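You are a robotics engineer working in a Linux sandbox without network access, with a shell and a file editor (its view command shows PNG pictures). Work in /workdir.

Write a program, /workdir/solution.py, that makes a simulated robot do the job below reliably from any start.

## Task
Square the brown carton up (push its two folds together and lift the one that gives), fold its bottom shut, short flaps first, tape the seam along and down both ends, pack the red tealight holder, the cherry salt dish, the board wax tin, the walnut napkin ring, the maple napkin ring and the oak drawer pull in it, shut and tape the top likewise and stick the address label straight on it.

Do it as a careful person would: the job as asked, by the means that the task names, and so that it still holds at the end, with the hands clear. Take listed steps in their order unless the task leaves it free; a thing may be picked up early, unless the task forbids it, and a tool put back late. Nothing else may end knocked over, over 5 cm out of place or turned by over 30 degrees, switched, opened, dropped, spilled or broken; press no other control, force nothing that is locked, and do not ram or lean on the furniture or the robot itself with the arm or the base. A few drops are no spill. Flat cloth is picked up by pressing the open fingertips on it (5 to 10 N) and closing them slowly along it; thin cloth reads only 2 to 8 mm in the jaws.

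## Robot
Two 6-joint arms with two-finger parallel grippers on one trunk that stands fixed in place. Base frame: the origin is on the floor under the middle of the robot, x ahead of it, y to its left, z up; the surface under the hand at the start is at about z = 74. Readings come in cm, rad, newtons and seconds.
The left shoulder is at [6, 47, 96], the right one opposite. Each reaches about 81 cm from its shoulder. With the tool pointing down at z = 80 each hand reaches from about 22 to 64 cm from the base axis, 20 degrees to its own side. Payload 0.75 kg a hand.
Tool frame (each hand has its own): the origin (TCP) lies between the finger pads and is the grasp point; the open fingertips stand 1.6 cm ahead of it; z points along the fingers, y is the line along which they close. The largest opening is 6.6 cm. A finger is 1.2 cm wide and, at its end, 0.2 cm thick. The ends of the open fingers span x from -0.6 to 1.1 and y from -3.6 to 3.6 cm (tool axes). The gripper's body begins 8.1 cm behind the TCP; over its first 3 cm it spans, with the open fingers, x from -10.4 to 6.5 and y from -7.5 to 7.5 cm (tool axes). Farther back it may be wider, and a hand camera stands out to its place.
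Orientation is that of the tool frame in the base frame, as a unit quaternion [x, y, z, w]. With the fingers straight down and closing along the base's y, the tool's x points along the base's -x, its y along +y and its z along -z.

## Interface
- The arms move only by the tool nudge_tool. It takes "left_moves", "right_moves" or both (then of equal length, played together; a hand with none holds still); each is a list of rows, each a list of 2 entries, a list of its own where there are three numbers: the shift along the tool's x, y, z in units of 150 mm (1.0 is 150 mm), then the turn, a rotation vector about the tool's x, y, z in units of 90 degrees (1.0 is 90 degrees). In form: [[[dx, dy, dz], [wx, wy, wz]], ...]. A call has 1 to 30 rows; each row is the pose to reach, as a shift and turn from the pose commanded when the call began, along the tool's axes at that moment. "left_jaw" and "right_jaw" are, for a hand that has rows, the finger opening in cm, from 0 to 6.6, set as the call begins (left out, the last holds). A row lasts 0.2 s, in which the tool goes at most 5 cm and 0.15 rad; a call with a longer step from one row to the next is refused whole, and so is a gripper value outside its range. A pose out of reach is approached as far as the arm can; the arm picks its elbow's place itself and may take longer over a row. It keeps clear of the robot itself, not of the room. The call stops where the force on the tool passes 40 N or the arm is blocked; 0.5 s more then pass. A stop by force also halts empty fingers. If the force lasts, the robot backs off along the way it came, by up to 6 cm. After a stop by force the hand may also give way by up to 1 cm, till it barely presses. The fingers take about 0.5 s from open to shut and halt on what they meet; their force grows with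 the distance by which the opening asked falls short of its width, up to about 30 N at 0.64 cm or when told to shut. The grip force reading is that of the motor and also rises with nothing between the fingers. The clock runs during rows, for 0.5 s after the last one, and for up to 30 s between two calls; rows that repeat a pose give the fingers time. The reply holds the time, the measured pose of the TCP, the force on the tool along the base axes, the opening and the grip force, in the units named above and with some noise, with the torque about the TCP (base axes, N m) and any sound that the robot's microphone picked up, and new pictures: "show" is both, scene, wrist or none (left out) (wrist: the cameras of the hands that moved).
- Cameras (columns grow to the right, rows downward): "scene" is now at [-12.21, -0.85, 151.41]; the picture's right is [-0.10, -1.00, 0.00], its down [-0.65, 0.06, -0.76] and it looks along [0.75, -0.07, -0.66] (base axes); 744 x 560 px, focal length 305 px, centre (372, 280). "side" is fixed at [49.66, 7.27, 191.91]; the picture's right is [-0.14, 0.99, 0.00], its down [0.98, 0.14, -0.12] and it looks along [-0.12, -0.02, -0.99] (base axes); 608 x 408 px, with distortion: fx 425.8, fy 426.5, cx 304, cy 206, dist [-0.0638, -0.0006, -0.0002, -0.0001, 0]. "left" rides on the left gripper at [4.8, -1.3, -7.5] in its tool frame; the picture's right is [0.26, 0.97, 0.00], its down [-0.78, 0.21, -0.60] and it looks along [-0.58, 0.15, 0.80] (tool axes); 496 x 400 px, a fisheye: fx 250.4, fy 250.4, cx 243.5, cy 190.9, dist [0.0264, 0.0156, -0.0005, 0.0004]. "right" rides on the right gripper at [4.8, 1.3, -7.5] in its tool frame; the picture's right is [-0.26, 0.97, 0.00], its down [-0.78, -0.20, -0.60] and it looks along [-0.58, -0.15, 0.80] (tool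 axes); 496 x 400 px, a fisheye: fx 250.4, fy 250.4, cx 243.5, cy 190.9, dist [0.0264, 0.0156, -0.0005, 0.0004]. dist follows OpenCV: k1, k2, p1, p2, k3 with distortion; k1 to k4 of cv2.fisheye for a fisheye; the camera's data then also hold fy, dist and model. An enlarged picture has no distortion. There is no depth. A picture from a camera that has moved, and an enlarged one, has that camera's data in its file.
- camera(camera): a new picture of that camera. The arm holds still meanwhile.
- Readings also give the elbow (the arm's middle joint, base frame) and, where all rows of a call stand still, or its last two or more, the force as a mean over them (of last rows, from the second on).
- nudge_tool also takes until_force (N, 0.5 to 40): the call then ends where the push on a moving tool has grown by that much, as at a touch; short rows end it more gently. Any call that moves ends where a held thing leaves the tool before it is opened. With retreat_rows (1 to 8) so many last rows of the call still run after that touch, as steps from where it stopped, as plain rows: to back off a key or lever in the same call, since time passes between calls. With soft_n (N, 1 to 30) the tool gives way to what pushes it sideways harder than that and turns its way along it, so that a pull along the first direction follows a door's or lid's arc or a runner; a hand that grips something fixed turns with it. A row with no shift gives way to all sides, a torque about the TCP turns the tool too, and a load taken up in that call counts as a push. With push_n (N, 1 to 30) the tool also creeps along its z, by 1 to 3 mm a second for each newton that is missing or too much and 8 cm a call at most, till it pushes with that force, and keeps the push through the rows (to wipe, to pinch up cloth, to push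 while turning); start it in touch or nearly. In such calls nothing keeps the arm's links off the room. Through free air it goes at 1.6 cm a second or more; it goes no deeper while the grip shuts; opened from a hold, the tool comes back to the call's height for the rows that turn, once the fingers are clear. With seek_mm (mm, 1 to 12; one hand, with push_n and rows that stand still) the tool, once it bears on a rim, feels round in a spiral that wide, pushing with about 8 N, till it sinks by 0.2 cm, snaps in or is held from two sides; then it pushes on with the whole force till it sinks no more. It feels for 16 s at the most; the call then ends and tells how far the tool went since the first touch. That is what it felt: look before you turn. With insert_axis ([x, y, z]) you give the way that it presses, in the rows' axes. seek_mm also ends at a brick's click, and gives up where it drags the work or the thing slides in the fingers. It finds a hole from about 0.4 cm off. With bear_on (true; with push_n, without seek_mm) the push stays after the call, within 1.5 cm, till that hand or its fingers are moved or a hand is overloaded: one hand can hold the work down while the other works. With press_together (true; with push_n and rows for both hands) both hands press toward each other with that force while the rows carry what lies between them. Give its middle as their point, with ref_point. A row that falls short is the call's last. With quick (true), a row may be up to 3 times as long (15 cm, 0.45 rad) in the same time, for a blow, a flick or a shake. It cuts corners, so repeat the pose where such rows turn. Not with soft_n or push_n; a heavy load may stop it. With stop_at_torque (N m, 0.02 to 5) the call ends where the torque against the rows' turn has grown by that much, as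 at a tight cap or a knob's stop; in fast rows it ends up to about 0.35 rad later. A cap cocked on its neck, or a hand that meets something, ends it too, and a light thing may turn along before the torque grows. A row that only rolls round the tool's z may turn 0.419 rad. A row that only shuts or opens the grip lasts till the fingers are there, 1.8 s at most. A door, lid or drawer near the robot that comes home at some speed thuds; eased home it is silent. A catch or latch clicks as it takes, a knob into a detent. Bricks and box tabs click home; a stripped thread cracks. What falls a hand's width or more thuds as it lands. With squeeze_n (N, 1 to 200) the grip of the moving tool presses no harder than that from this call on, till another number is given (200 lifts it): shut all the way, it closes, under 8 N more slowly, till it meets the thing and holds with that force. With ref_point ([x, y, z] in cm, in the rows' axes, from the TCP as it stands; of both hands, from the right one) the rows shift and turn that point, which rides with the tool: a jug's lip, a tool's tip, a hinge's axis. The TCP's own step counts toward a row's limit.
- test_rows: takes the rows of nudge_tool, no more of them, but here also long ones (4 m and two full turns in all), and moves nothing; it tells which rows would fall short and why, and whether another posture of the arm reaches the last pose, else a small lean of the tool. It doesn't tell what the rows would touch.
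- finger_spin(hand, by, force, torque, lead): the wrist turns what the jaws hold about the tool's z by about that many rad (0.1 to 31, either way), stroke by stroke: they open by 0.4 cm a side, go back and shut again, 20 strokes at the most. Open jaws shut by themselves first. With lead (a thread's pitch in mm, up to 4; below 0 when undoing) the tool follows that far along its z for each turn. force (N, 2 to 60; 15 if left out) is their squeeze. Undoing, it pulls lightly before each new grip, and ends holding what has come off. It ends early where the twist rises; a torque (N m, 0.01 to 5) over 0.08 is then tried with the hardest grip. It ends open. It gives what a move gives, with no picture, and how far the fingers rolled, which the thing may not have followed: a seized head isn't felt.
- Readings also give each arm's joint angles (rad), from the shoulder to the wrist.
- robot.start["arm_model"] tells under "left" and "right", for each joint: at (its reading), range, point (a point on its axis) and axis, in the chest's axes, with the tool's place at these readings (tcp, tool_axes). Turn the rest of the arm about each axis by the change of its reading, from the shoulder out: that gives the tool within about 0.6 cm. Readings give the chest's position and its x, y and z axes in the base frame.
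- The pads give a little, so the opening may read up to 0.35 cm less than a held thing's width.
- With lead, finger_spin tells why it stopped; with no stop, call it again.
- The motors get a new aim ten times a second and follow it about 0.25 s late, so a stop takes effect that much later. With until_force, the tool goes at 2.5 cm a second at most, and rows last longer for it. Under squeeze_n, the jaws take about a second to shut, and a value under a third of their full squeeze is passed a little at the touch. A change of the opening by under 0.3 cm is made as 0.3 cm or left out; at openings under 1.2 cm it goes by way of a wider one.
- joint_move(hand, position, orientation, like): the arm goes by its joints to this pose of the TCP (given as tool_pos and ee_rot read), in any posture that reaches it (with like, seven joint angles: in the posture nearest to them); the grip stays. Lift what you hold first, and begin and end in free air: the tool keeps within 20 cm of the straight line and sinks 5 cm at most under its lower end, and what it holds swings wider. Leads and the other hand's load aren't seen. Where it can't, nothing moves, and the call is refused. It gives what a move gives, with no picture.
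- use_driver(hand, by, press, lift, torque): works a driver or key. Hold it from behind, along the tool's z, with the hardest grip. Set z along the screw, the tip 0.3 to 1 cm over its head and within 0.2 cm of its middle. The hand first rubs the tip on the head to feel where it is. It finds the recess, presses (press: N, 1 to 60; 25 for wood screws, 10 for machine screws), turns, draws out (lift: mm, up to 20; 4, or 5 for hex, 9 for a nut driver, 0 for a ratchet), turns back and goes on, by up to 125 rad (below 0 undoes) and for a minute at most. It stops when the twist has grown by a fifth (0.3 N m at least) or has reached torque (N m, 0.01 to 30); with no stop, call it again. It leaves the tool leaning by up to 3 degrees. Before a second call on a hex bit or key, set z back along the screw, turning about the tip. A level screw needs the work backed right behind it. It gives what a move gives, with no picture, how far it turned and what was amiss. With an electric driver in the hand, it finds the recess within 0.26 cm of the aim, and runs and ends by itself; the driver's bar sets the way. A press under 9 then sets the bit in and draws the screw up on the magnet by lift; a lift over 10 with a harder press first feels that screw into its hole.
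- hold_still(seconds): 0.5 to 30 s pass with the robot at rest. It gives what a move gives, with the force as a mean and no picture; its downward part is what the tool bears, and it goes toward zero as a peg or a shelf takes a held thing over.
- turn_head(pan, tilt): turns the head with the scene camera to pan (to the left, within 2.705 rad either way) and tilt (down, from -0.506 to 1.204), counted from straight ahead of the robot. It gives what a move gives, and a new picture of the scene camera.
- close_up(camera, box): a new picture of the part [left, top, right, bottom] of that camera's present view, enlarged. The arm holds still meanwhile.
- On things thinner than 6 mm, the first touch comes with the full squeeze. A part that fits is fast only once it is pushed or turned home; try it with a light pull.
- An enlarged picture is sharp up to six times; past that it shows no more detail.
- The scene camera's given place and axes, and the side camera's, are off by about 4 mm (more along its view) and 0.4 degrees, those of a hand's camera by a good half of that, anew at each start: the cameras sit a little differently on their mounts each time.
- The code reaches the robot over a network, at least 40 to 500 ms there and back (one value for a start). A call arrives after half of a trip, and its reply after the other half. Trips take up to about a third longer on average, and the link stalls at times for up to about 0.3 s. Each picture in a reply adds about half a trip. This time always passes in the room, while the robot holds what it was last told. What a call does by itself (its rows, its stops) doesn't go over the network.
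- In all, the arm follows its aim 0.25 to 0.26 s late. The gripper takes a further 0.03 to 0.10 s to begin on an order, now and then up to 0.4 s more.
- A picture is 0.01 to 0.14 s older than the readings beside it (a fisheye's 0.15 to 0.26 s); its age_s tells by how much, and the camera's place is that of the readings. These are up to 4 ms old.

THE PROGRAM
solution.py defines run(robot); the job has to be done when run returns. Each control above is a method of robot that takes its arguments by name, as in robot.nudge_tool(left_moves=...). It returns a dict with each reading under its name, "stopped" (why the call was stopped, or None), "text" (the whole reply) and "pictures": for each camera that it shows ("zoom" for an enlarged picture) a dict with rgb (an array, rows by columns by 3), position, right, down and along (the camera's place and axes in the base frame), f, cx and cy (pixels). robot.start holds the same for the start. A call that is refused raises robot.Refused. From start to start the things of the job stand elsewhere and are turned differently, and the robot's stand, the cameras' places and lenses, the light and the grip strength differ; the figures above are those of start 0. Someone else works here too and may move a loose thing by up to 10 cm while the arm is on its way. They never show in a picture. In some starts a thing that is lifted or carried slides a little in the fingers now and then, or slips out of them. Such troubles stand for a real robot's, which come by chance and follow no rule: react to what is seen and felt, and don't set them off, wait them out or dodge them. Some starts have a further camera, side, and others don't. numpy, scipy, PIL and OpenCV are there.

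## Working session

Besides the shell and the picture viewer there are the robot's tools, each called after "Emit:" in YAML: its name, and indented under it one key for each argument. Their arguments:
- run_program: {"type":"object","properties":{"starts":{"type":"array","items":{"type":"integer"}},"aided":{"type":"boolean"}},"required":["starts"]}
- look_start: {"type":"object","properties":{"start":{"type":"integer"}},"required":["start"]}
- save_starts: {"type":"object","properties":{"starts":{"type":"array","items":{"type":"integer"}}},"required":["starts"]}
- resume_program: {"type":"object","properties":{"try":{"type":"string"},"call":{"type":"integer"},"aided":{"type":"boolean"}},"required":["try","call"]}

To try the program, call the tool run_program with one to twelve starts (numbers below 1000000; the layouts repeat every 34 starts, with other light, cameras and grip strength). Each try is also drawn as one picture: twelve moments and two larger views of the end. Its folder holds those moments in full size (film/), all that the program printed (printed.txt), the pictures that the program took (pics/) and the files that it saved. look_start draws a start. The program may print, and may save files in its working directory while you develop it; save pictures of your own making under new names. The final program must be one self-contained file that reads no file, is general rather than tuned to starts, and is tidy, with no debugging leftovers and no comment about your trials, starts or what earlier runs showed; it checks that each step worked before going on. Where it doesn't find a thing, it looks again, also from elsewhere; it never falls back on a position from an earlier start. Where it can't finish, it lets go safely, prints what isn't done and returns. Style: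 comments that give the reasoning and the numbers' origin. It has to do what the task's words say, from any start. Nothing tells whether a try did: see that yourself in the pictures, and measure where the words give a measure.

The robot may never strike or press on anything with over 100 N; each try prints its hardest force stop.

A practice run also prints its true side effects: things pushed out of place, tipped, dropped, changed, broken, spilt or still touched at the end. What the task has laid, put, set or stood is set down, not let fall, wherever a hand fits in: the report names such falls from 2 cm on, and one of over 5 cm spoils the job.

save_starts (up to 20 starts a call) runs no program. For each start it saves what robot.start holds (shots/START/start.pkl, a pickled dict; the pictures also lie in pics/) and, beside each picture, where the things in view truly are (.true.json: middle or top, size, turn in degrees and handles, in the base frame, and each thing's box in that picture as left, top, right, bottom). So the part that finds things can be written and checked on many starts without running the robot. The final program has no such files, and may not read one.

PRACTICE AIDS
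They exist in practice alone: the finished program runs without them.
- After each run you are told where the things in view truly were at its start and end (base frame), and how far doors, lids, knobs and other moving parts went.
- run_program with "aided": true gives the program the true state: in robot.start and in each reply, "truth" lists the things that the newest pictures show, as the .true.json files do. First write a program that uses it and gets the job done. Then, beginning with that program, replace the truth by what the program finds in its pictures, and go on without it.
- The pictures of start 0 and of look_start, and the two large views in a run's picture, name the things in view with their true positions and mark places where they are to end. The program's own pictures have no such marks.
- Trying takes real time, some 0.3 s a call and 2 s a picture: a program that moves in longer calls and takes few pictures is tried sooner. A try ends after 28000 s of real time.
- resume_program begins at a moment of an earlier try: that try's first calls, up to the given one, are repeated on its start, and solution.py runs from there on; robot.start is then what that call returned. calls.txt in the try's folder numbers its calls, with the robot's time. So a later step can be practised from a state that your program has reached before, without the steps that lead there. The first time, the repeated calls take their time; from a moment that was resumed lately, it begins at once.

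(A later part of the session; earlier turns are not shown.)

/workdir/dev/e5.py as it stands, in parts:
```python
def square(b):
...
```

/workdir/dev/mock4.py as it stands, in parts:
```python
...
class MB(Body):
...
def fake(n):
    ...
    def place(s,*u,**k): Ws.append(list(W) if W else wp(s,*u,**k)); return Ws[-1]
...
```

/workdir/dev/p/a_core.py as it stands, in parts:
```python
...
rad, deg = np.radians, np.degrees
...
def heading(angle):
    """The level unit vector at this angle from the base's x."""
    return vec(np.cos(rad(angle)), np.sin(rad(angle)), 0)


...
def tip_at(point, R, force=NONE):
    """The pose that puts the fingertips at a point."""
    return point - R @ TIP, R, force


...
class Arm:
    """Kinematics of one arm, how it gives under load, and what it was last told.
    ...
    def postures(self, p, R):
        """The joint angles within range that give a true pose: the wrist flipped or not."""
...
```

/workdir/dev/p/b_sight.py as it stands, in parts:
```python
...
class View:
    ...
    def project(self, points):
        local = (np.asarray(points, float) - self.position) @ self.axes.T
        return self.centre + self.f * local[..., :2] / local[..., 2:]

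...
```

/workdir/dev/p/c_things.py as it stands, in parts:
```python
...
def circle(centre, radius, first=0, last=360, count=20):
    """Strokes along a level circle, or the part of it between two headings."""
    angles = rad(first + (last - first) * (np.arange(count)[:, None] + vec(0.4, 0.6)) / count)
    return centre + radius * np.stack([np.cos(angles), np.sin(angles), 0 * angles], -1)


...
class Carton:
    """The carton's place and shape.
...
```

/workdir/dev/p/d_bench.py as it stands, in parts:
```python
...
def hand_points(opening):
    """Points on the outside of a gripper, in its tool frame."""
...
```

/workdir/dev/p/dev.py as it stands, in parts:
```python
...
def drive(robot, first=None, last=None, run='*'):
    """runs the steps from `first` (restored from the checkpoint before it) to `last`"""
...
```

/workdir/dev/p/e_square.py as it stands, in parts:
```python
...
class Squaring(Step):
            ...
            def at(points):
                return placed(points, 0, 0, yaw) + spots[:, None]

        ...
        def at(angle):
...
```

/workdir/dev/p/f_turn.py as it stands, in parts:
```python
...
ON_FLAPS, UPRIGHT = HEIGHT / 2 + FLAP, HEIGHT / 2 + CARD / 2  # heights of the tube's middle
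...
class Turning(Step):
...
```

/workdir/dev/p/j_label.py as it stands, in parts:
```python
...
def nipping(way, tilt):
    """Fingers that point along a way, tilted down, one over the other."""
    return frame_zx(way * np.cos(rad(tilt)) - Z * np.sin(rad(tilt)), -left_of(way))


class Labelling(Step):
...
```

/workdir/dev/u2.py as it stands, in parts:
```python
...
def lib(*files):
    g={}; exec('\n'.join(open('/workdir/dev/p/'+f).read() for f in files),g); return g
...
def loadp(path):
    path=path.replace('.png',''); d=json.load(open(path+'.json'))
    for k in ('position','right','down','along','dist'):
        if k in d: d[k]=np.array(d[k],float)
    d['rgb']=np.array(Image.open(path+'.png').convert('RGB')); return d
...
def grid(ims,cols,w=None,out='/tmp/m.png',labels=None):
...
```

```bash
cd /workdir; dev/LL 076
```

```text
#### runs/076_start0
  [61] seen 38.5,2.8,-97.8,2.0 [0 0 0 0] fit 0.80 | C 31.7,11.7,0.2 y82 t0 w2 t lnan rnan fnan bnan
== seen at call 61
place [ 38.55   2.84 -97.76] [0. 0. 0.] room 1.8
touch 8 [-0.24 -0.2 ]
  [69] met 0.64: h 0.29,0.65 span 38.16 lw 2/0 yaw -98
  [70] F18 2: h 0.33,0.74 span 37.99 lw 2/0 yaw -98
  [71] F18 7: h 0.33,2.12 span 37.91 lw 6/0 yaw -98
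  [72] F18 14: h 0.32,3.98 span 37.73 lw 13/0 yaw -98
  [73] F16 22: h 0.33,6.29 span 37.32 lw 22/0 yaw -98
  [74] F14 33: h 0.32,9.26 span 36.46 lw 34/0 yaw -98
  [75] arc 50: h 0.55,13.01 span 34.26 lw 54/1 yaw -94
  [76] arc 70: h 3.28,15.43 span 29.75 lw 79/8 yaw -90
  [77] arc 86: h 4.70,16.35 span 25.86 lw 87/0 yaw -90
  [80] arc 140: h 28.44,11.92 span 42.20 lw 135/0 yaw -90
  [85] seen 38.8,8.2,-90.6,91.7 [0 0 0 0] fit 0.69 | C 38.8,7.8,8.3 y89 t0 w93 t l0 rnan fnan bnan
== square at call 85
free place [  1.4   3.9  36.5   0.  -30. ]
  [88] gripped: l lag 0.1,-0.5,0.4 w 0.31 | C 38.8,7.7,8.3 y89 t0 w92
  [91] down: l lag -0.0,0.2,0.1 w 0.24 | C 35.7,0.6,13.2 y-30 t90 w86
  [95] seen 35.5,0.8,-30.1,87.0 [0 0 0 0] fit 0.64 | C 35.7,0.6,13.1 y-30 t90 w86 b l-0 rnan f0 b0
== stand at call 95
  [98] short -3: b l-0 r2 f0 b0 | lag -0.2,0.1,0.1 0.3,-0.2,0.3 C 35.4,0.7,13.1 y-30 t90 w86
  [99] short 10: b l12 r16 f0 b0 | lag 0.1,-0.1,0.0 -0.6,0.5,0.2 C 35.3,0.9,13.2 y-28 t90 w98
  [100] short 35: b l33 r29 f-2 b-3 | lag -0.1,-0.2,0.1 0.2,-0.2,0.3 C 35.3,0.6,13.1 y-26 t90 w98
  [101] short 65: b l62 r56 f-4 b-6 | lag -0.2,-0.2,0.3 0.3,-0.3,0.7 C 35.4,0.5,13.1 y-25 t90 w95
  [102] short 90: b l91 r94 f-2 b-2 | lag -0.2,-0.1,-0.0 -0.6,0.4,-0.4 C 35.2,0.8,13.1 y-25 t90 w92
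  [103] short 115: b l114 r114 f-2 b-2 | lag 0.1,-0.0,0.1 -0.7,0.2,0.1 C 35.2,0.8,13.1 y-25 t90 w92
  [104] short 138: b l138 r135 fnan b-2 | lag -0.1,-0.0,0.1 -0.5,0.2,0.3 C 35.4,0.7,13.1 y-25 t90 w92
  [105] short 149: b l151 r146 fnan bnan | lag -0.1,-0.1,-0.0 -0.2,-0.1,0.6 C 35.5,0.6,13.1 y-25 t90 w90
  [108] short free: b l89 r86 f-2 b-1 | lag -0.0,-0.0,0.1 0.0,0.1,-0.0 C 35.7,0.6,13.1 y-26 t90 w88
  [111] long 0: b l89 r86 f3 b2 | lag 0.5,0.2,0.2 -0.2,-0.2,-0.2 C 35.6,0.6,13.1 y-26 t90 w88
  [112] long 12: b l89 r86 f14 b12 | lag 0.6,0.3,0.2 0.0,-0.3,-0.3 C 35.7,0.8,13.1 y-26 t90 w88
  [113] long 30: b l89 r86 f27 b29 | lag 0.8,0.4,0.2 0.0,-0.4,-0.3 C 35.6,1.1,13.1 y-28 t90 w89
  [114] long 35: b l89 r86 f33 b35 | lag 0.7,0.3,0.1 0.1,-0.3,-0.3 C 35.6,1.1,13.1 y-28 t90 w90
  [115] long 60: b l89 r88 f57 b58 | lag 0.5,0.5,0.0 0.0,-0.2,-0.2 C 35.6,1.2,13.1 y-28 t90 w90
  [116] long 80: b l89 r89 f78 b80 | lag 0.5,0.5,-0.1 0.0,-0.2,0.0 C 35.6,1.2,13.1 y-28 t90 w90
  [117] long 91: b l90 r90 f90 b90 | lag 0.4,0.5,0.0 -0.0,-0.2,0.0 C 35.5,1.2,13.1 y-28 t90 w90
  [121] above: b l89 r88 f52 b52 | lag -0.1,0.0,0.1 -0.2,-0.2,-0.1 C 35.5,1.1,13.1 y-28 t90 w91
  [122] held: b l90 r90 f90 b90 | lag -0.0,0.0,0.0 -0.2,-0.2,-0.1 C 35.5,1.1,13.1 y-28 t90 w91
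  [122] held: l lag -0.0,0.0,0.0 w 6.5 | C 35.5,1.1,13.1 y-28 t90 w91
== shut1 at call 122
  [127] gun gripped: r lag 0.0,-0.1,-0.0 w 2.16 | C 35.5,1.1,13.1 y-28 t90 w91
  [129] stands: roller 34.0,-16.8,-8.6 rigid 34.9,-17.6,-8.9 p72 lean 17 lag 0.1,0.0,0.2 w 2.16  f90 b90 C 35.5,1.1,13.1 y-28 
  [131] (14.1, -2.6, 92, 0, 0): roller 14.1,0.2,-2.6 rigid 14.0,-0.8,-2.9 p92 lean 3 lag -0.1,0.0,-0.4 w 2.16  f90 b90 C 35.5,1.1,13.1 y-28 
  [132] (12.6, -2.6, 103, 0, 0): roller 12.8,0.7,-2.2 rigid 12.5,-0.5,-2.6 p103 lean 5 lag 0.0,0.1,-0.1 w 2.16  f90 b90 C 35.5,1.1,13.1 y-28 
  [133] (12.6, -2.6, 103, 7, 0): roller 12.5,0.9,-1.9 rigid 9.2,-0.2,-0.2 p105 lean 5 lag 0.3,-0.1,0.2 w 2.47 rip f90 b90 C 35.5,1.1,13.1 y-28 
  [134] (12.6, -1.3, 103, 7, 0): roller 12.7,0.5,-1.0 rigid 9.2,-0.6,0.8 p105 lean 5 lag 0.2,-0.3,-0.2 w 2.47 rip f90 b90 C 35.4,1.1,13.1 y-28 
  [135] (8.3, 2.6, 90, 0, 0): roller 8.8,0.8,2.2 rigid 8.3,-0.4,2.3 p89 lean 4 lag 0.1,0.1,-0.4 w 2.16  f90 b90 C 35.5,1.1,13.1 y-28 
  [136] (8.3, 1.35, 90, 0, 8): roller 9.2,0.5,1.6 rigid 9.0,-0.6,1.6 p88 lean 4 lag -0.2,-0.2,0.3 w 2.16 rip f90 b90 C 35.5,1.1,13.1 y-28 
  [137] (6.5, 1.35, 88, 0, 8): roller 8.0,0.6,1.5 rigid 7.7,-0.6,1.6 p85 lean 4 lag 0.2,-0.4,0.2 w 2.16 rip f90 b90 C 35.5,1.1,13.1 y-28 
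  [141] (0, 1.35, 82, 0, 8): roller 0.7,0.7,1.5 rigid 0.5,-0.7,1.6 p81 lean 4 lag -0.0,-0.5,0.2 w 2.16 rip,rip f90 b90 C 35.4,1.1,13.1 y-28 
  [142] (-8.5, 1.35, 72, 0, 8): roller -7.9,1.4,1.4 rigid -8.3,0.3,1.6 p73 lean 3 lag 0.5,-0.1,0.2 w 2.16 rip,rip,rip f90 b90 C 35.4,1.1,13.1 y-28 
  [143] (-14, 2.3, 50, 0, 0): roller -13.3,1.6,2.5 rigid -13.7,0.5,2.5 p49 lean 3 lag 0.0,-0.1,0.1 w 2.16  f90 b90 C 35.4,1.1,13.1 y-28 
  [144] (-12.6, -1.3, 35, 0, 0): roller -12.6,1.6,-1.2 rigid -13.0,0.5,-1.2 p35 lean 3 lag -0.5,0.1,0.2 w 2.16  f90 b90 C 35.4,1.1,13.1 y-28 
  [145] (-12.6, -1.3, 35, -6, 0): roller -12.7,0.9,-1.1 rigid -11.1,0.5,1.2 p36 lean 1 lag -0.5,0.1,0.5 w 2.4 rip f90 b90 C 35.4,1.1,13.1 y-28 
  [146] (-12.6, -4.8, 35, -6, 0): roller -12.9,0.4,-4.8 rigid -11.0,0.5,-2.2 p36 lean -1 lag -0.7,0.2,0.2 w 2.42 rip,rip f90 b90 C 35.4,1.1,13.1 y-28 
  [147] (-14.6, -4, 45, 0, 0): roller -17.2,0.2,-6.2 rigid -14.6,0.1,-4.4 p55 lean -1 lag -0.0,-0.1,-0.3 w 2.4  f90 b90 C 35.4,1.1,13.1 y-28 
  [148] (-16, 7, 75, 0, 0): roller -16.6,1.3,6.5 rigid -15.7,0.2,6.9 p78 lean 3 lag 0.0,-0.2,-0.1 w 2.23 snap f90 b90 C 35.4,1.1,13.1 y-28 
  [149] away: roller -12.9,-18.2,7.6 rigid -12.1,-19.5,8.1 p72 lean 4 lag 0.2,-0.0,-0.0 w 2.21 snap f90 b90 C 35.4,1.1,13.1 y-28 
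== tape1 at call 159
#### runs/076_start5
  [61] seen 44.7,2.9,-73.7,2.0 [0 0 0 0] fit 0.78 | C 34.4,8.2,0.2 y-74 t0 w2 t lnan rnan fnan bnan
== seen at call 61
place [ 44.67   2.93 -73.65] [ -2.    -1.   -22.35] room 2.3
  [67] seen 43.8,1.7,-92.0,2.0 [0 0 0 0] fit 0.76 | C 35.8,9.9,0.2 y88 t0 w2 t lnan rnan fnan bnan
place [ 43.79   1.68 -92.03] [0. 0. 0.] room 2.1
touch 5 [0.05 0.06]
  [74] met 0.65: h 0.31,0.70 span 38.11 lw 2/0 yaw -92
  [75] F18 2: h 0.33,0.82 span 37.99 lw 2/0 yaw -92
  [76] F18 7: h 0.32,2.21 span 37.89 lw 7/0 yaw -92
  [77] F18 14: h 0.33,4.04 span 37.73 lw 14/0 yaw -92
  [78] F16 22: h 0.37,6.38 span 37.31 lw 22/0 yaw -91
  [79] F14 33: h 0.34,9.27 span 36.45 lw 34/0 yaw -91
  [80] arc 50: h 0.63,12.75 span 34.47 lw 52/1 yaw -88
  [81] arc 70: h 3.29,15.52 span 29.61 lw 81/8 yaw -85
  [82] arc 86: h 4.75,16.35 span 25.53 lw 90/0 yaw -85
  [85] arc 140: h 28.38,11.86 span 43.34 lw 135/0 yaw -84
  [90] seen 40.4,8.0,-85.8,91.3 [0 0 0 0] fit 0.66 | C 40.5,7.7,8.3 y-86 t0 w93 t l0 rnan fnan bnan
== square at call 90
free place [  1.4   2.2  36.5   0.  -30. ]
  [93] gripped: l lag 0.0,-0.2,0.3 w 0.34 | C 40.5,7.6,8.3 y-86 t0 w92
  [96] down: l lag 0.1,0.1,0.2 w 0.25 | C 36.1,0.4,13.2 y-30 t90 w86
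  [100] seen 36.0,0.5,-30.1,87.3 [0 0 0 0] fit 0.64 | C 35.7,0.7,13.1 y-30 t90 w86 b l0 rnan f0 b0
== stand at call 100
  [103] short -3: b l0 r2 f0 b0 | lag -0.1,0.0,0.0 0.3,-0.3,0.2 C 35.9,0.6,13.2 y-30 t90 w86
  [104] short 10: b l10 r18 f0 b0 | lag 0.2,0.0,-0.0 -0.5,0.4,0.2 C 36.3,0.5,13.4 y-29 t90 w92
  [105] short 35: b l33 r36 f-1 b-1 | lag -0.0,0.0,-0.0 -0.0,-0.0,-0.2 C 36.2,0.6,13.1 y-27 t90 w95
  [106] short 65: b l63 r62 f-2 b-3 | lag -0.0,-0.0,0.1 0.3,-0.3,0.2 C 36.1,0.5,13.1 y-26 t90 w94
  [107] short 90: b l92 r94 f-2 b-2 | lag 0.0,0.1,-0.1 -0.3,0.1,-0.4 C 36.0,0.6,13.1 y-26 t90 w92
  [108] short 115: b l116 r114 f-2 b-2 | lag 0.2,0.1,-0.0 -0.7,0.4,-0.1 C 36.0,0.6,13.1 y-26 t90 w92
  [109] short 138: b l141 r138 fnan b-2 | lag -0.0,0.1,-0.0 -0.3,0.1,-0.1 C 36.0,0.5,13.1 y-26 t90 w92
  [110] short 149: b l154 r147 fnan bnan | lag -0.1,0.1,-0.1 0.0,-0.2,0.2 C 36.2,0.4,13.1 y-28 t90 w86
  [113] short free: b l97 r98 f-1 b-1 | lag -0.1,-0.1,0.0 -0.0,0.1,0.0 C 36.1,0.4,13.1 y-31 t90 w88
  [116] long 0: b l94 r93 f2 b2 | lag 0.3,0.3,0.1 -0.0,-0.2,0.1 C 36.1,0.4,13.1 y-31 t90 w88
  [117] long 12: b l94 r93 f14 b11 | lag 0.5,0.4,0.1 0.0,-0.2,0.0 C 36.1,0.4,13.1 y-31 t90 w88
  [118] long 30: b l93 r89 f30 b28 | lag 0.6,0.4,0.0 0.0,-0.3,-0.1 C 36.2,0.6,13.1 y-31 t90 w88
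  [119] long 35: b l93 r89 f35 b32 | lag 0.7,0.4,0.0 0.1,-0.2,-0.2 C 36.2,0.6,13.1 y-31 t90 w88
  [120] long 60: b l91 r89 f58 b58 | lag 0.5,0.4,-0.1 0.1,-0.1,-0.1 C 36.2,0.6,13.1 y-31 t90 w88
  [121] long 80: b l91 r90 f79 b80 | lag 0.6,0.4,-0.1 0.1,-0.1,-0.1 C 36.2,0.6,13.1 y-31 t90 w88
  [122] long 91: b l91 r90 f90 b90 | lag 0.5,0.4,0.0 0.0,-0.2,0.0 C 36.2,0.6,13.1 y-31 t90 w88
  [126] above: b l91 r88 f53 b53 | lag -0.0,0.0,0.0 -0.2,-0.1,-0.1 C 36.0,0.5,13.1 y-31 t90 w89
  [127] held: b l91 r90 f90 b90 | lag 0.0,0.0,0.1 -0.2,-0.1,-0.1 C 36.0,0.6,13.1 y-31 t90 w89
  [127] held: l lag 0.0,0.0,0.1 w 6.41 | C 36.0,0.6,13.1 y-31 t90 w89
== shut1 at call 127
  [132] gun gripped: r lag 0.0,0.0,0.1 w 2.17 | C 36.0,0.6,13.1 y-31 t90 w89
  [134] stands: roller 40.6,-13.2,-8.6 rigid 41.1,-14.4,-8.9 p70 lean 15 lag 0.2,0.1,0.3 w 2.17  f90 b90 C 36.0,0.6,13.1 y-31 
  [136] (14.1, -2.6, 92, 0, 0): roller 13.9,1.5,-2.4 rigid 13.9,0.1,-2.8 p93 lean 4 lag -0.0,0.1,-0.3 w 2.17  f90 b90 C 36.0,0.6,13.1 y-31 
  [137] (12.6, -2.6, 103, 0, 0): roller 12.5,1.5,-2.0 rigid 12.4,0.2,-2.3 p104 lean 4 lag 0.1,-0.0,0.1 w 2.17  f90 b90 C 36.0,0.6,13.1 y-31 
  [138] (12.6, -2.6, 103, 7, 0): roller 12.6,1.3,-2.0 rigid 9.0,0.4,-0.1 p104 lean 3 lag 0.3,-0.2,0.3 w 2.51 rip f90 b90 C 36.0,0.5,13.2 y-31 
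  [139] (12.6, -1.3, 103, 7, 0): roller 12.7,1.0,-1.4 rigid 9.0,0.0,0.7 p104 lean 3 lag 0.3,-0.3,-0.3 w 2.51 rip f90 b90 C 36.0,0.5,13.2 y-31 
  [140] (8.3, 2.6, 90, 0, 0): roller 8.5,1.1,2.0 rigid 8.2,0.1,2.3 p90 lean 3 lag 0.1,-0.0,-0.4 w 2.18  f90 b90 C 36.0,0.6,13.1 y-31 
  [141] (8.3, 1.35, 90, 0, 8): roller 9.3,1.0,1.5 rigid 9.1,0.0,1.6 p87 lean 4 lag -0.2,-0.2,0.3 w 2.18 rip f90 b90 C 36.0,0.6,13.1 y-31 
  [142] (6.5, 1.35, 88, 0, 8): roller 8.2,0.8,1.4 rigid 8.2,-0.1,1.6 p85 lean 4 lag 0.3,-0.5,0.3 w 2.17 rip f90 b90 C 36.0,0.6,13.1 y-31 
  [146] (0, 1.35, 82, 0, 8): roller 0.9,0.8,1.5 rigid 0.8,-0.2,1.6 p81 lean 4 lag 0.2,-0.5,0.2 w 2.17 rip,rip f90 b90 C 36.0,0.5,13.1 y-31 
  [147] (-8.5, 1.35, 72, 0, 8): roller -8.3,0.8,1.4 rigid -8.3,-0.1,1.6 p73 lean 3 lag 0.5,-0.2,0.2 w 2.17 rip,rip,rip f90 b90 C 36.0,0.5,13.1 y-31 
  [148] (-14, 2.3, 50, 0, 0): roller -13.6,0.9,2.7 rigid -13.9,0.1,2.7 p49 lean 4 lag 0.1,-0.0,0.3 w 2.17  f90 b90 C 36.0,0.5,13.1 y-31 
  [149] (-12.6, -1.3, 35, 0, 0): roller -12.7,1.0,-1.2 rigid -13.0,0.1,-1.2 p35 lean 4 lag -0.2,0.1,0.1 w 2.17  f90 b90 C 36.0,0.5,13.1 y-31 
  [150] (-12.6, -1.3, 35, -6, 0): roller -12.8,0.1,-1.0 rigid -10.7,0.3,1.7 p36 lean 1 lag 0.0,0.1,0.7 w 2.42 rip f90 b90 C 36.0,0.5,13.1 y-31 
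  [151] (-12.6, -4.8, 35, -6, 0): roller -12.7,-0.1,-4.7 rigid -10.7,0.2,-1.9 p36 lean 1 lag -0.2,0.1,0.3 w 2.44 rip f90 b90 C 36.0,0.5,13.1 y-31 
  [152] (-14.6, -4, 45, 0, 0): roller -17.7,-0.7,-6.3 rigid -14.9,-0.3,-4.4 p56 lean -0 lag -0.1,-0.1,-0.3 w 2.44  f90 b90 C 36.0,0.5,13.1 y-31 
  [153] (-16, 7, 75, 0, 0): roller -17.9,0.6,6.6 rigid -16.1,-0.3,7.0 p81 lean 3 lag -0.1,-0.0,-0.0 w 2.32 snap f90 b90 C 36.0,0.5,13.1 y-31 
  [154] away: roller -13.2,-18.9,7.4 rigid -11.4,-20.0,8.0 p75 lean 4 lag 0.2,-0.1,-0.0 w 2.29 snap f90 b90 C 36.0,0.5,13.1 y-31 
== tape1 at call 164
#### runs/076_start27
  [61] seen 37.4,10.3,-88.8,2.0 [0 0 0 0] fit 0.79 | C 28.8,18.3,0.2 y-89 t0 w2 t l0 rnan fnan bnan
== seen at call 61
place [ 37.35  10.34 -88.75] [0. 0. 0.] room 0.9
touch 5 [-0.02 -0.11]
  [68] met 0.82: h 0.31,0.85 span 38.18 lw 2/0 yaw -89
  [69] F18 2: h 0.31,0.91 span 38.02 lw 2/0 yaw -89
  [70] F18 7: h 0.32,2.24 span 38.00 lw 7/0 yaw -89
  [71] F18 14: h 0.33,4.27 span 37.79 lw 14/0 yaw -89
  [72] F16 22: h 0.35,6.56 span 37.36 lw 23/0 yaw -88
  [73] F14 33: h 0.36,9.55 span 36.43 lw 35/0 yaw -88
  [74] arc 50: h 0.66,12.85 span 34.40 lw 53/1 yaw -89
  [75] arc 70: h 3.21,15.49 span 29.70 lw 80/8 yaw -90
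  [76] arc 86: h 4.82,16.35 span 25.86 lw 87/0 yaw -90
  [79] arc 140: h 28.38,11.92 span 42.36 lw 135/0 yaw -90
  [84] seen 38.3,7.9,-90.6,93.0 [0 0 0 0] fit 0.65 | C 29.9,7.8,0.2 y89 t0 w93 t l0 rnan fnan bnan
== square at call 84
free place [  1.4   3.9  36.5   0.  -30. ]
  [87] gripped: l lag -0.0,-0.3,0.4 w 0.32 | C 38.2,8.0,8.3 y89 t0 w92
  [90] down: l lag 0.1,0.1,0.2 w 0.25 | C 35.7,0.9,13.1 y-29 t90 w86
  [94] seen 35.5,0.7,-29.9,87.0 [0 0 0 0] fit 0.62 | C 35.2,1.1,13.1 y-29 t90 w86 b l0 rnan f0 b0
== stand at call 94
  [97] short -3: b l0 r2 f0 b0 | lag -0.2,0.1,0.1 0.3,-0.3,0.2 C 35.4,0.9,13.1 y-29 t90 w86
  [98] short 10: b l11 r19 f0 b0 | lag 0.1,0.1,0.1 -0.6,0.4,0.1 C 35.7,0.9,13.3 y-30 t90 w90
  [99] short 35: b l35 r33 f-1 b-1 | lag -0.1,0.1,-0.0 -0.0,-0.1,0.0 C 35.4,1.0,13.1 y-27 t90 w95
  [100] short 65: b l64 r64 f-2 b-2 | lag -0.2,-0.0,0.1 0.1,-0.2,0.1 C 35.4,0.9,13.1 y-26 t90 w93
  [101] short 90: b l92 r93 f-2 b-2 | lag 0.0,0.0,-0.1 -0.4,0.2,-0.2 C 35.4,1.0,13.1 y-25 t90 w92
  [102] short 115: b l116 r114 f-2 b-2 | lag 0.1,0.1,-0.0 -0.7,0.3,0.0 C 35.4,1.0,13.1 y-25 t90 w92
  [103] short 138: b l139 r137 fnan b-2 | lag -0.1,0.1,-0.0 -0.3,0.1,0.2 C 35.4,1.0,13.1 y-25 t90 w92
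  [104] short 149: b l153 r148 fnan bnan | lag -0.2,0.1,-0.1 0.0,-0.1,0.2 C 35.5,0.9,13.1 y-27 t90 w86
  [107] short free: b l98 r98 f-1 b-1 | lag -0.1,0.0,0.1 -0.1,-0.1,0.2 C 35.5,0.8,13.1 y-30 t90 w88
  [110] long 0: b l95 r95 f3 b2 | lag 0.3,0.3,0.2 -0.0,-0.2,0.0 C 35.6,0.9,13.2 y-30 t90 w88
  [111] long 12: b l94 r93 f14 b11 | lag 0.5,0.5,0.2 0.1,-0.2,0.0 C 35.6,0.9,13.1 y-30 t90 w88
  [112] long 30: b l91 r89 f30 b28 | lag 0.6,0.5,0.1 0.0,-0.2,-0.2 C 35.6,1.0,13.1 y-30 t90 w88
  [113] long 35: b l90 r88 f36 b32 | lag 0.7,0.5,0.1 0.1,-0.1,-0.2 C 35.6,1.0,13.2 y-30 t90 w88
  [114] long 60: b l90 r89 f58 b56 | lag 0.6,0.4,0.1 0.0,-0.2,-0.2 C 35.6,1.0,13.1 y-31 t90 w88
  [115] long 80: b l90 r89 f80 b78 | lag 0.5,0.4,0.1 0.0,-0.2,-0.2 C 35.6,1.1,13.1 y-31 t90 w88
  [116] long 91: b l90 r90 f90 b90 | lag 0.5,0.4,0.1 0.0,-0.2,0.0 C 35.6,1.1,13.1 y-31 t90 w88
  [120] above: b l90 r88 f52 b52 | lag 0.0,0.1,0.3 -0.1,-0.1,-0.1 C 35.4,1.0,13.1 y-31 t90 w89
  [121] held: b l90 r90 f90 b90 | lag 0.0,-0.0,0.1 -0.1,-0.1,-0.1 C 35.4,1.0,13.1 y-31 t90 w89
  [121] held: l lag 0.0,-0.0,0.1 w 6.5 | C 35.4,1.0,13.1 y-31 t90 w89
== shut1 at call 121
  [126] gun gripped: r lag 0.0,-0.1,0.0 w 2.18 | C 35.4,1.0,13.1 y-31 t90 w89
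  [128] stands: roller 34.9,-16.2,-8.8 rigid 35.6,-17.0,-9.1 p71 lean 15 lag 0.1,-0.0,0.1 w 2.17  f90 b90 C 35.4,1.0,13.1 y-31 
  [130] (14.1, -2.6, 92, 0, 0): roller 14.1,1.2,-2.5 rigid 14.3,0.2,-2.8 p93 lean 2 lag 0.1,0.0,-0.3 w 2.17  f90 b90 C 35.4,1.0,13.1 y-31 
  [131] (12.6, -2.6, 103, 0, 0): roller 12.5,1.3,-2.1 rigid 12.7,0.2,-2.5 p104 lean 3 lag 0.0,0.1,-0.0 w 2.17  f90 b90 C 35.4,1.0,13.1 y-31 
  [132] (12.6, -2.6, 103, 7, 0): roller 12.8,1.2,-1.9 rigid 9.6,0.2,-0.1 p105 lean 3 lag 0.5,-0.3,0.2 w 2.46 rip f90 b90 C 35.4,1.0,13.1 y-31 
  [133] (12.6, -1.3, 103, 7, 0): roller 12.8,0.5,-1.0 rigid 9.5,-0.2,0.9 p105 lean 1 lag 0.4,-0.5,-0.1 w 2.46 rip f90 b90 C 35.4,1.0,13.1 y-31 
  [134] (8.3, 2.6, 90, 0, 0): roller 8.5,1.2,2.3 rigid 8.5,0.0,2.5 p90 lean 3 lag 0.1,0.0,-0.2 w 2.17  f90 b90 C 35.4,1.0,13.1 y-31 
  [135] (8.3, 1.35, 90, 0, 8): roller 9.6,1.0,1.4 rigid 9.5,-0.1,1.5 p87 lean 3 lag -0.1,-0.1,0.3 w 2.17 rip f90 b90 C 35.4,1.0,13.1 y-31 
  [136] (6.5, 1.35, 88, 0, 8): roller 8.0,1.0,1.4 rigid 8.1,-0.1,1.5 p85 lean 3 lag 0.2,-0.4,0.2 w 2.17 rip f90 b90 C 35.4,1.0,13.1 y-31 
  [140] (0, 1.35, 82, 0, 8): roller 0.8,0.7,1.4 rigid 1.0,-0.3,1.5 p81 lean 3 lag 0.2,-0.4,0.1 w 2.17 rip,rip f90 b90 C 35.2,0.8,13.1 y-31 
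  [141] (-8.5, 1.35, 72, 0, 8): roller -8.1,0.9,1.4 rigid -7.9,-0.0,1.5 p73 lean 3 lag 0.5,-0.2,0.1 w 2.17 rip,rip,rip f90 b90 C 35.2,0.8,13.1 y-31 
  [142] (-14, 2.3, 50, 0, 0): roller -13.5,1.1,2.7 rigid -13.4,0.0,2.7 p50 lean 4 lag 0.2,0.0,0.2 w 2.17  f90 b90 C 35.2,0.8,13.1 y-31 
  [143] (-12.6, -1.3, 35, 0, 0): roller -12.8,1.0,-1.1 rigid -12.7,0.1,-1.0 p36 lean 4 lag -0.2,0.0,0.3 w 2.17  f90 b90 C 35.2,0.8,13.1 y-31 
  [144] (-12.6, -1.3, 35, -6, 0): roller -12.6,-0.0,-1.0 rigid -10.7,0.1,1.4 p36 lean 1 lag -0.3,0.1,0.5 w 2.38 rip f90 b90 C 35.2,0.8,13.1 y-31 
  [145] (-12.6, -4.8, 35, -6, 0): roller -12.6,-0.1,-4.4 rigid -10.6,0.2,-2.0 p35 lean 1 lag -0.4,0.1,0.3 w 2.39 rip f90 b90 C 35.2,0.8,13.1 y-31 
  [146] (-14.6, -4, 45, 0, 0): roller -17.2,-1.0,-6.3 rigid -14.5,-0.7,-4.6 p55 lean -1 lag -0.1,-0.2,-0.5 w 2.41  f90 b90 C 35.2,0.8,13.1 y-31 
  [147] (-16, 7, 75, 0, 0): roller -17.3,0.6,6.6 rigid -15.6,-0.2,7.0 p80 lean 3 lag 0.1,-0.0,-0.0 w 2.28 snap f90 b90 C 35.2,0.8,13.1 y-31 
  [148] away: roller -12.6,-18.9,7.9 rigid -10.9,-19.9,8.3 p74 lean 4 lag 0.3,-0.0,0.2 w 2.27 snap f90 b90 C 35.2,0.8,13.1 y-31 
== tape1 at call 158
```

```bash
cd /workdir
ls runs/076_start5 runs/076_start5/film; grep "==" runs/076_start*/log.txt | grep tape1
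```

```text
runs/076_start5:
calls.txt
ck_seen.pkl
ck_shut1.pkl
ck_square.pkl
ck_stand.pkl
ck_tape1.pkl
film
film.png
log.txt
moves.pkl
pics
pics.pkl
places.txt
printed.txt
solution.py

runs/076_start5/film:
00_0s.png
01_20s.png
02_41s.png
03_65s.png
04_92s.png
05_115s.png
06_141s.png
07_180s.png
08_229s.png
09_296s.png
10_348s.png
11_417s.png
runs/076_start0/log.txt:== tape1 at call 159
runs/076_start27/log.txt:== tape1 at call 158
runs/076_start5/log.txt:== tape1 at call 164
```

View /workdir/runs/076_start5/film.png

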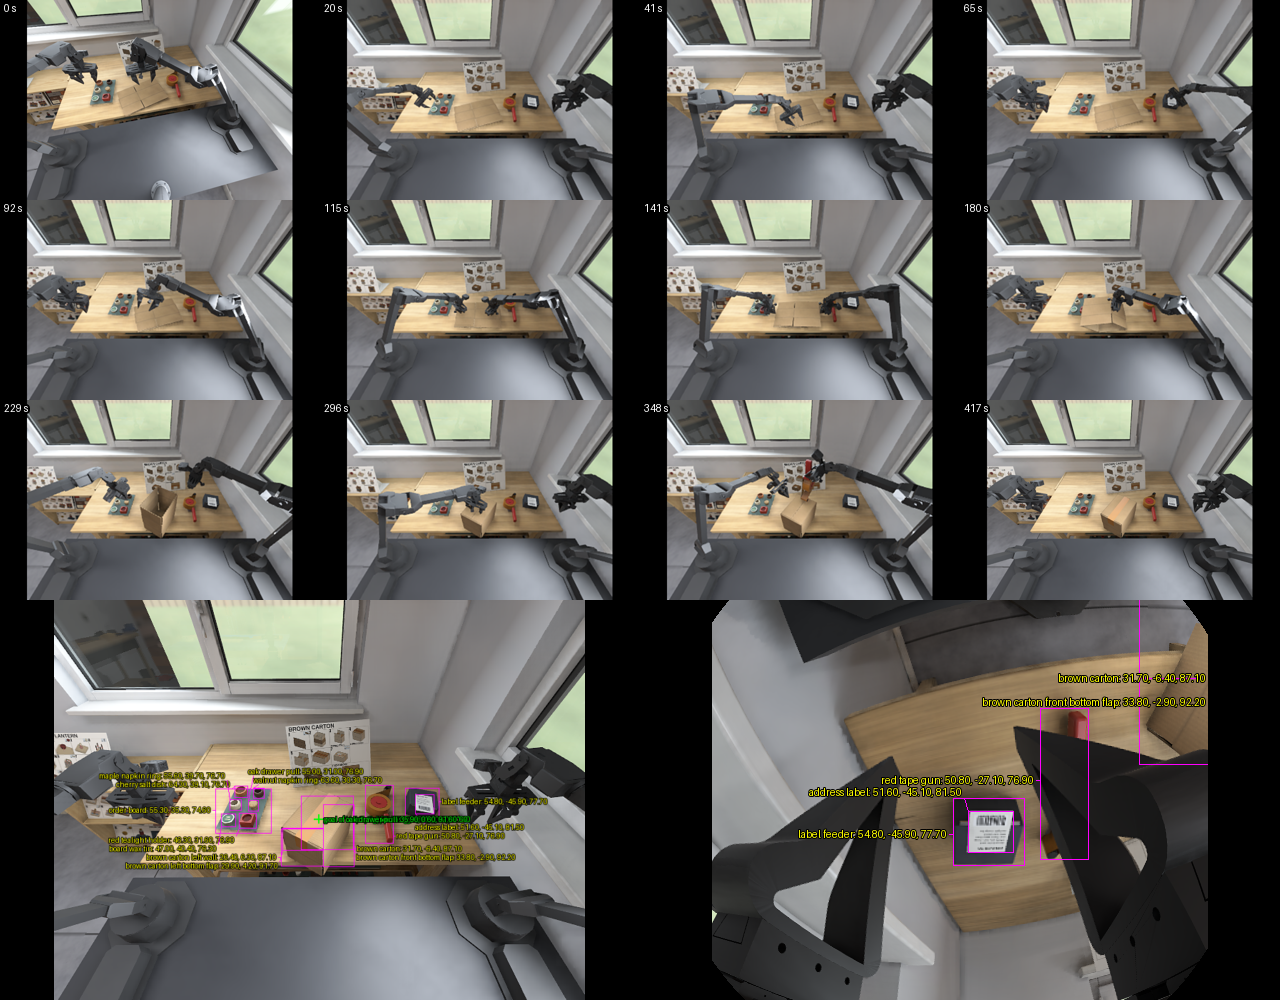

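```bash
cd /workdir/dev; mkdir -p fronts; for n in 0 5 27; do cp ../runs/076_start$n/places.txt fronts/$n; done; cat > /tmp/t3.py <<'E'
import sys; sys.path.insert(0,'/workdir/dev')
from mock4 import *
B=fake(0); L,R=B.body.arms
for W in [(36,0,-30),(36,2,-30),(35,0,-33),(37,-2,-27)]:
  c=Carton(list(W)+[90]*9,UPRIGHT); e=c.e; middle=c.top-4.1*c.n
  print(W)
  for al,up in ((-1.5,11),(-1.5,7),(-3.5,1.2),(-8,6),(-8,12)):
    for tilt in (35,):
        p=tip_at(middle+al*e+up*Z,nipping(e,tilt)); print('  ',al,up,tilt,[deg(q).round().astype(int).tolist() for q in R.postures(*p[:2])],'deck %.1f'%np.maximum(*((p[0]+hand_points(0)@p[1].T)[:,[0,2]]-(18,83)).T).min())
for n in range(34):
    B=fake(n); way=heading(B.label.place[2]); spot=B.label.at(Labelling.NIP); Rr=nipping(way,22)
    print(n,B.label.place.round(),[[deg(q).round().astype(int).tolist() for q in R.postures(*tip_at(spot-b*way+u*Z,Rr)[:2]) if abs(q[3])<1.7] for b,u in ((0,0),(8,16))])
E
OMP_NUM_THREADS=1 python3 /tmp/t3.py; sed -n 1,40p lib7.py
```

```text
(36, 0, -30)
   -1.5 11 35 [[78, 43, 59, -52, 98, 20], [78, 43, 59, 128, -98, -160]] deck 11.4
   -1.5 7 35 [[78, 45, 62, -51, 94, 24], [78, 45, 62, 129, -94, -156]] deck 7.4
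   -3.5 1.2 35 [[80, 52, 61, -50, 92, 30], [80, 52, 61, 130, -92, -150]] deck 1.6
   -8 6 35 [[84, 52, 51, -50, 101, 25], [84, 52, 51, 130, -101, -155]] deck 6.4
   -8 12 35 [[84, 49, 45, -51, 107, 18]] deck 12.4
(36, 2, -30)
   -1.5 11 35 [[78, 48, 48, -52, 101, 16], [78, 48, 48, 128, -101, -164]] deck 11.4
   -1.5 7 35 [[78, 50, 52, -52, 97, 21], [78, 50, 52, 128, -97, -159]] deck 7.4
   -3.5 1.2 35 [[80, 57, 52, -50, 95, 27], [80, 57, 52, 130, -95, -153]] deck 1.6
   -8 6 35 [[84, 59, 38, -51, 106, 20]] deck 6.4
   -8 12 35 [[84, 58, 28, -54, 112, 11]] deck 12.4
(35, 0, -33)
   -1.5 11 35 [[79, 45, 55, -51, 102, 21], [79, 45, 55, 129, -102, -159]] deck 11.4
   -1.5 7 35 [[79, 47, 58, -50, 98, 25], [79, 47, 58, 130, -98, -155]] deck 7.4
   -3.5 1.2 35 [[81, 54, 57, -49, 96, 31], [81, 54, 57, 131, -96, -149]] deck 1.6
   -8 6 35 [[85, 56, 44, -49, 106, 25]] deck 6.4
   -8 12 35 [[85, 54, 36, -52, 113, 17]] deck 12.4
(37, -2, -27)
   -1.5 11 35 [[76, 37, 70, -53, 91, 21], [76, 37, 70, 127, -91, -159]] deck 11.4
   -1.5 7 35 [[76, 40, 73, -53, 88, 26], [76, 40, 73, 127, -88, -154]] deck 7.4
   -3.5 1.2 35 [[79, 46, 73, -52, 85, 32], [79, 46, 73, 128, -85, -148]] deck 2.1
   -8 6 35 [[83, 44, 66, -50, 94, 28], [83, 44, 66, 130, -94, -152]] deck 6.4
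   -8 12 35 [[83, 40, 61, -51, 99, 21], [83, 40, 61, 129, -99, -159]] deck 12.4
0 [ 55. -46.   2.] [[[0, 30, 140, -2, -58, -90]], [[-1, -20, 153, -7, -22, -85]]]
1 [ 51. -46.  -2.] [[[5, 28, 148, 7, -64, -91]], [[9, -28, 159, 30, -21, -114]]]
2 [ 56. -48. -36.] [[[23, 35, 123, 70, -58, -113]], [[36, 4, 128, -84, 62, 37], [36, 4, 128, 96, -62, -143]]]
3 [ 46. -47. -25.] [[[28, 28, 150, 53, -67, -92]], [[50, -20, 154, -83, 64, 39], [50, -20, 154, 97, -64, -141]]]
4 [ 50. -41.   0.] [[[17, 28, 149, 17, -65, -91]], [[26, -29, 160, 58, -29, -134]]]
5 [ 52. -45. 345.] [[[19, 29, 142, 37, -61, -95]], [[34, -18, 152, 78, -46, -139]]]
6 [ 49. -48.   3.] [[[-7, 28, 151, -10, -67, -90]], [[-13, -33, 162, -45, -22, -54]]]
7 [ 47. -46.  -5.] [[[9, 28, 155, 14, -71, -89]], [[19, -38, 164, 63, -25, -141]]]
8 [ 60. -42. -10.] [[[16, 34, 126, 32, -50, -102]], [[24, -5, 139, 63, -35, -134]]]
9 [ 58. -47.  10.] [[[-9, 31, 133, -22, -54, -84]], [[-16, -12, 146, -52, -31, -53]]]
10 [ 45. -48. -34.] [[[33, 29, 145, 69, -66, -96]], [[53, -12, 146, -76, 73, 42]]]
11 [ 43. -50.  32.] [[[-43, 29, 145, -77, -66, -83]], [[-63, -9, 144, 71, 78, 137]]]
12 [ 55. -56.   0.] [[[-20, 30, 138, -22, -57, -85]], [[-28, -15, 150, -55, -32, -51]]]
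13 [ 48. -51.  29.] [[[-36, 30, 137, -71, -63, -77]], [[-54, -6, 140, 79, 70, 139]]]
14 [ 50. -41.   0.] [[[17, 28, 149, 17, -65, -91]], [[26, -29, 160, 58, -29, -134]]]
15 [ 50. -61.  17.] [[[-44, 32, 131, -68, -61, -73]], [[-59, -2, 135, 82, 65, 141]]]
16 [ 45. -48. -35.] [[[32, 29, 144, 70, -65, -97]], [[52, -11, 146, -76, 73, 42]]]
17 [ 42. -42. -18.] [[[40, 28, 154, 57, -69, -88]], [[66, -23, 156, -77, 71, 39]]]
18 [ 50. -51.   0.] [[[-11, 28, 150, -11, -66, -90]], [[-18, -31, 161, -47, -24, -53]]]
19 [ 48. -56.  10.] [[[-34, 29, 145, -46, -64, -85]], [[-52, -18, 152, 92, 55, 141], [-52, -18, 152, -88, -55, -39]]]
20 [ 51. -58. -29.] [[[1, 29, 142, 32, -61, -95]], [[14, -19, 152, 72, -41, -138]]]
21 [ 43. -56.  -4.] [[[-30, 29, 159, -25, -75, -94]], [[-53, -43, 166, 92, 45, 154], [-53, -43, 166, -88, -45, -26]]]
22 [ 66. -50.  11.] [[[-11, 38, 113, -31, -42, -74]], [[-16, 4, 128, -58, -30, -47]]]
23 [ 56. -54. -11.] [[[-6, 30, 137, 5, -55, -91]], [[-4, -16, 150, 17, -23, -103]]]
24 [ 42. -43.  11.] [[[-4, 32, 165, -14, -84, -94]], [[-29, -60, 171, 81, 37, 175]]]
25 [ 49. -51.  16.] [[[-27, 29, 145, -45, -63, -85]], [[-45, -18, 152, 93, 54, 141], [-45, -18, 152, -87, -54, -39]]]
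26 [ 56. -48.  14.] [[[-14, 31, 136, -31, -56, -82]], [[-24, -13, 147, -67, -38, -45]]]
27 [ 50. -41. 360.] [[[16, 28, 149, 16, -66, -91]], [[26, -29, 160, 57, -29, -134]]]
28 [ 53. -62.  32.] [[[-45, 39, 112, 89, 65, 122], [-45, 39, 112, -91, -65, -58]], [[-57, 15, 112, 72, 77, 145]]]
29 [ 55. -59.  -8.] [[[-19, 30, 137, -12, -55, -87]], [[-24, -16, 150, -35, -26, -63]]]
30 [ 64. -50.  -9.] [[[1, 35, 120, 14, -44, -96]], [[4, -2, 135, 31, -24, -114]]]
31 [ 48. -50.  21.] [[[-31, 29, 145, -54, -64, -85]], [[-50, -16, 150, 86, 62, 141], [-50, -16, 150, -94, -62, -39]]]
32 [ 48. -43.   1.] [[[11, 28, 154, 10, -70, -90]], [[19, -37, 164, 51, -21, -132]]]
33 [ 55. -46.   0.] [[[2, 29, 141, 2, -58, -90]], [[3, -20, 154, 8, -22, -97]]]
def nip(u,t): return frame_zx(u*np.cos(rad(t))-Z*np.sin(rad(t)),-np.cross(Z,u))
def lst(b,tag,hands='r'):
    L=b.seen['address label']; b.st(f'{tag} L{L["centre"]} y{L["yaw"]} t{L["tilt"]} {L["size"]} {L["foot_top_z"]} {"address label" in b.truth} {b.heard}',hands); b.heard=[]
def take_label(b,t=22):
    L=b.seen['address label']; u=dirn(L['yaw']+90)[0]; u=u*np.sign(u[0]); P=V(*L['centre'])-3.6*u; R=nip(u,t)
    b.jmove('right',tip(P-5*u+14*Z,R)[0],R,like=V(0,-0.3,2.6,0,-1,1.5)); log(b.q('right'))
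    b.move(right=[tip(P-5*u+2*Z,R),tip(P-3*u,R)],right_jaw=2.6,step=2); b.move(right=tip(P,R),step=1); b.shot('l0','right'); lst(b,'at')
    b.jaw('right',0,n=6,squeeze_n=200); lst(b,'shut'); bx=boxat(b.sc,P+2*u,12); b.shot('l1','scene',bx)
    for i,(x,z) in enumerate([(1,0.5),(3,1.5),(6,4),(8,9)]):
        b.move(right=tip(P-x*u+z*Z,R),step=0.7); b.shot(f'l{i+2}','right'); lst(b,f'pull {x}')
    return R
```

```bash
cd /workdir/dev; python3 - <<'E'
from u2 import *
g=lib('a_core.py','b_sight.py')
ims=[]
for n in (28,15,11,13,12,21):
    p=loadp(glob.glob(f'/workdir/shots/{n}/pics/*scene.png')[0]); V=g['View'](p); im=np.ascontiguousarray(p['rgb'])
    for y in (-65,-75,-85):
        P=V.project([(x,y,74) for x in range(10,90,10)]).astype(int)
        for q in P: cv2.circle(im,tuple(q.tolist()),2,(255,0,0) if y==-65 else (0,0,255) if y==-75 else (0,255,0),-1)
    ims.append(im[60:460,300:])
grid(ims,3,labels=(28,15,11,13,12,21))
E
```

```text
(no output)
```

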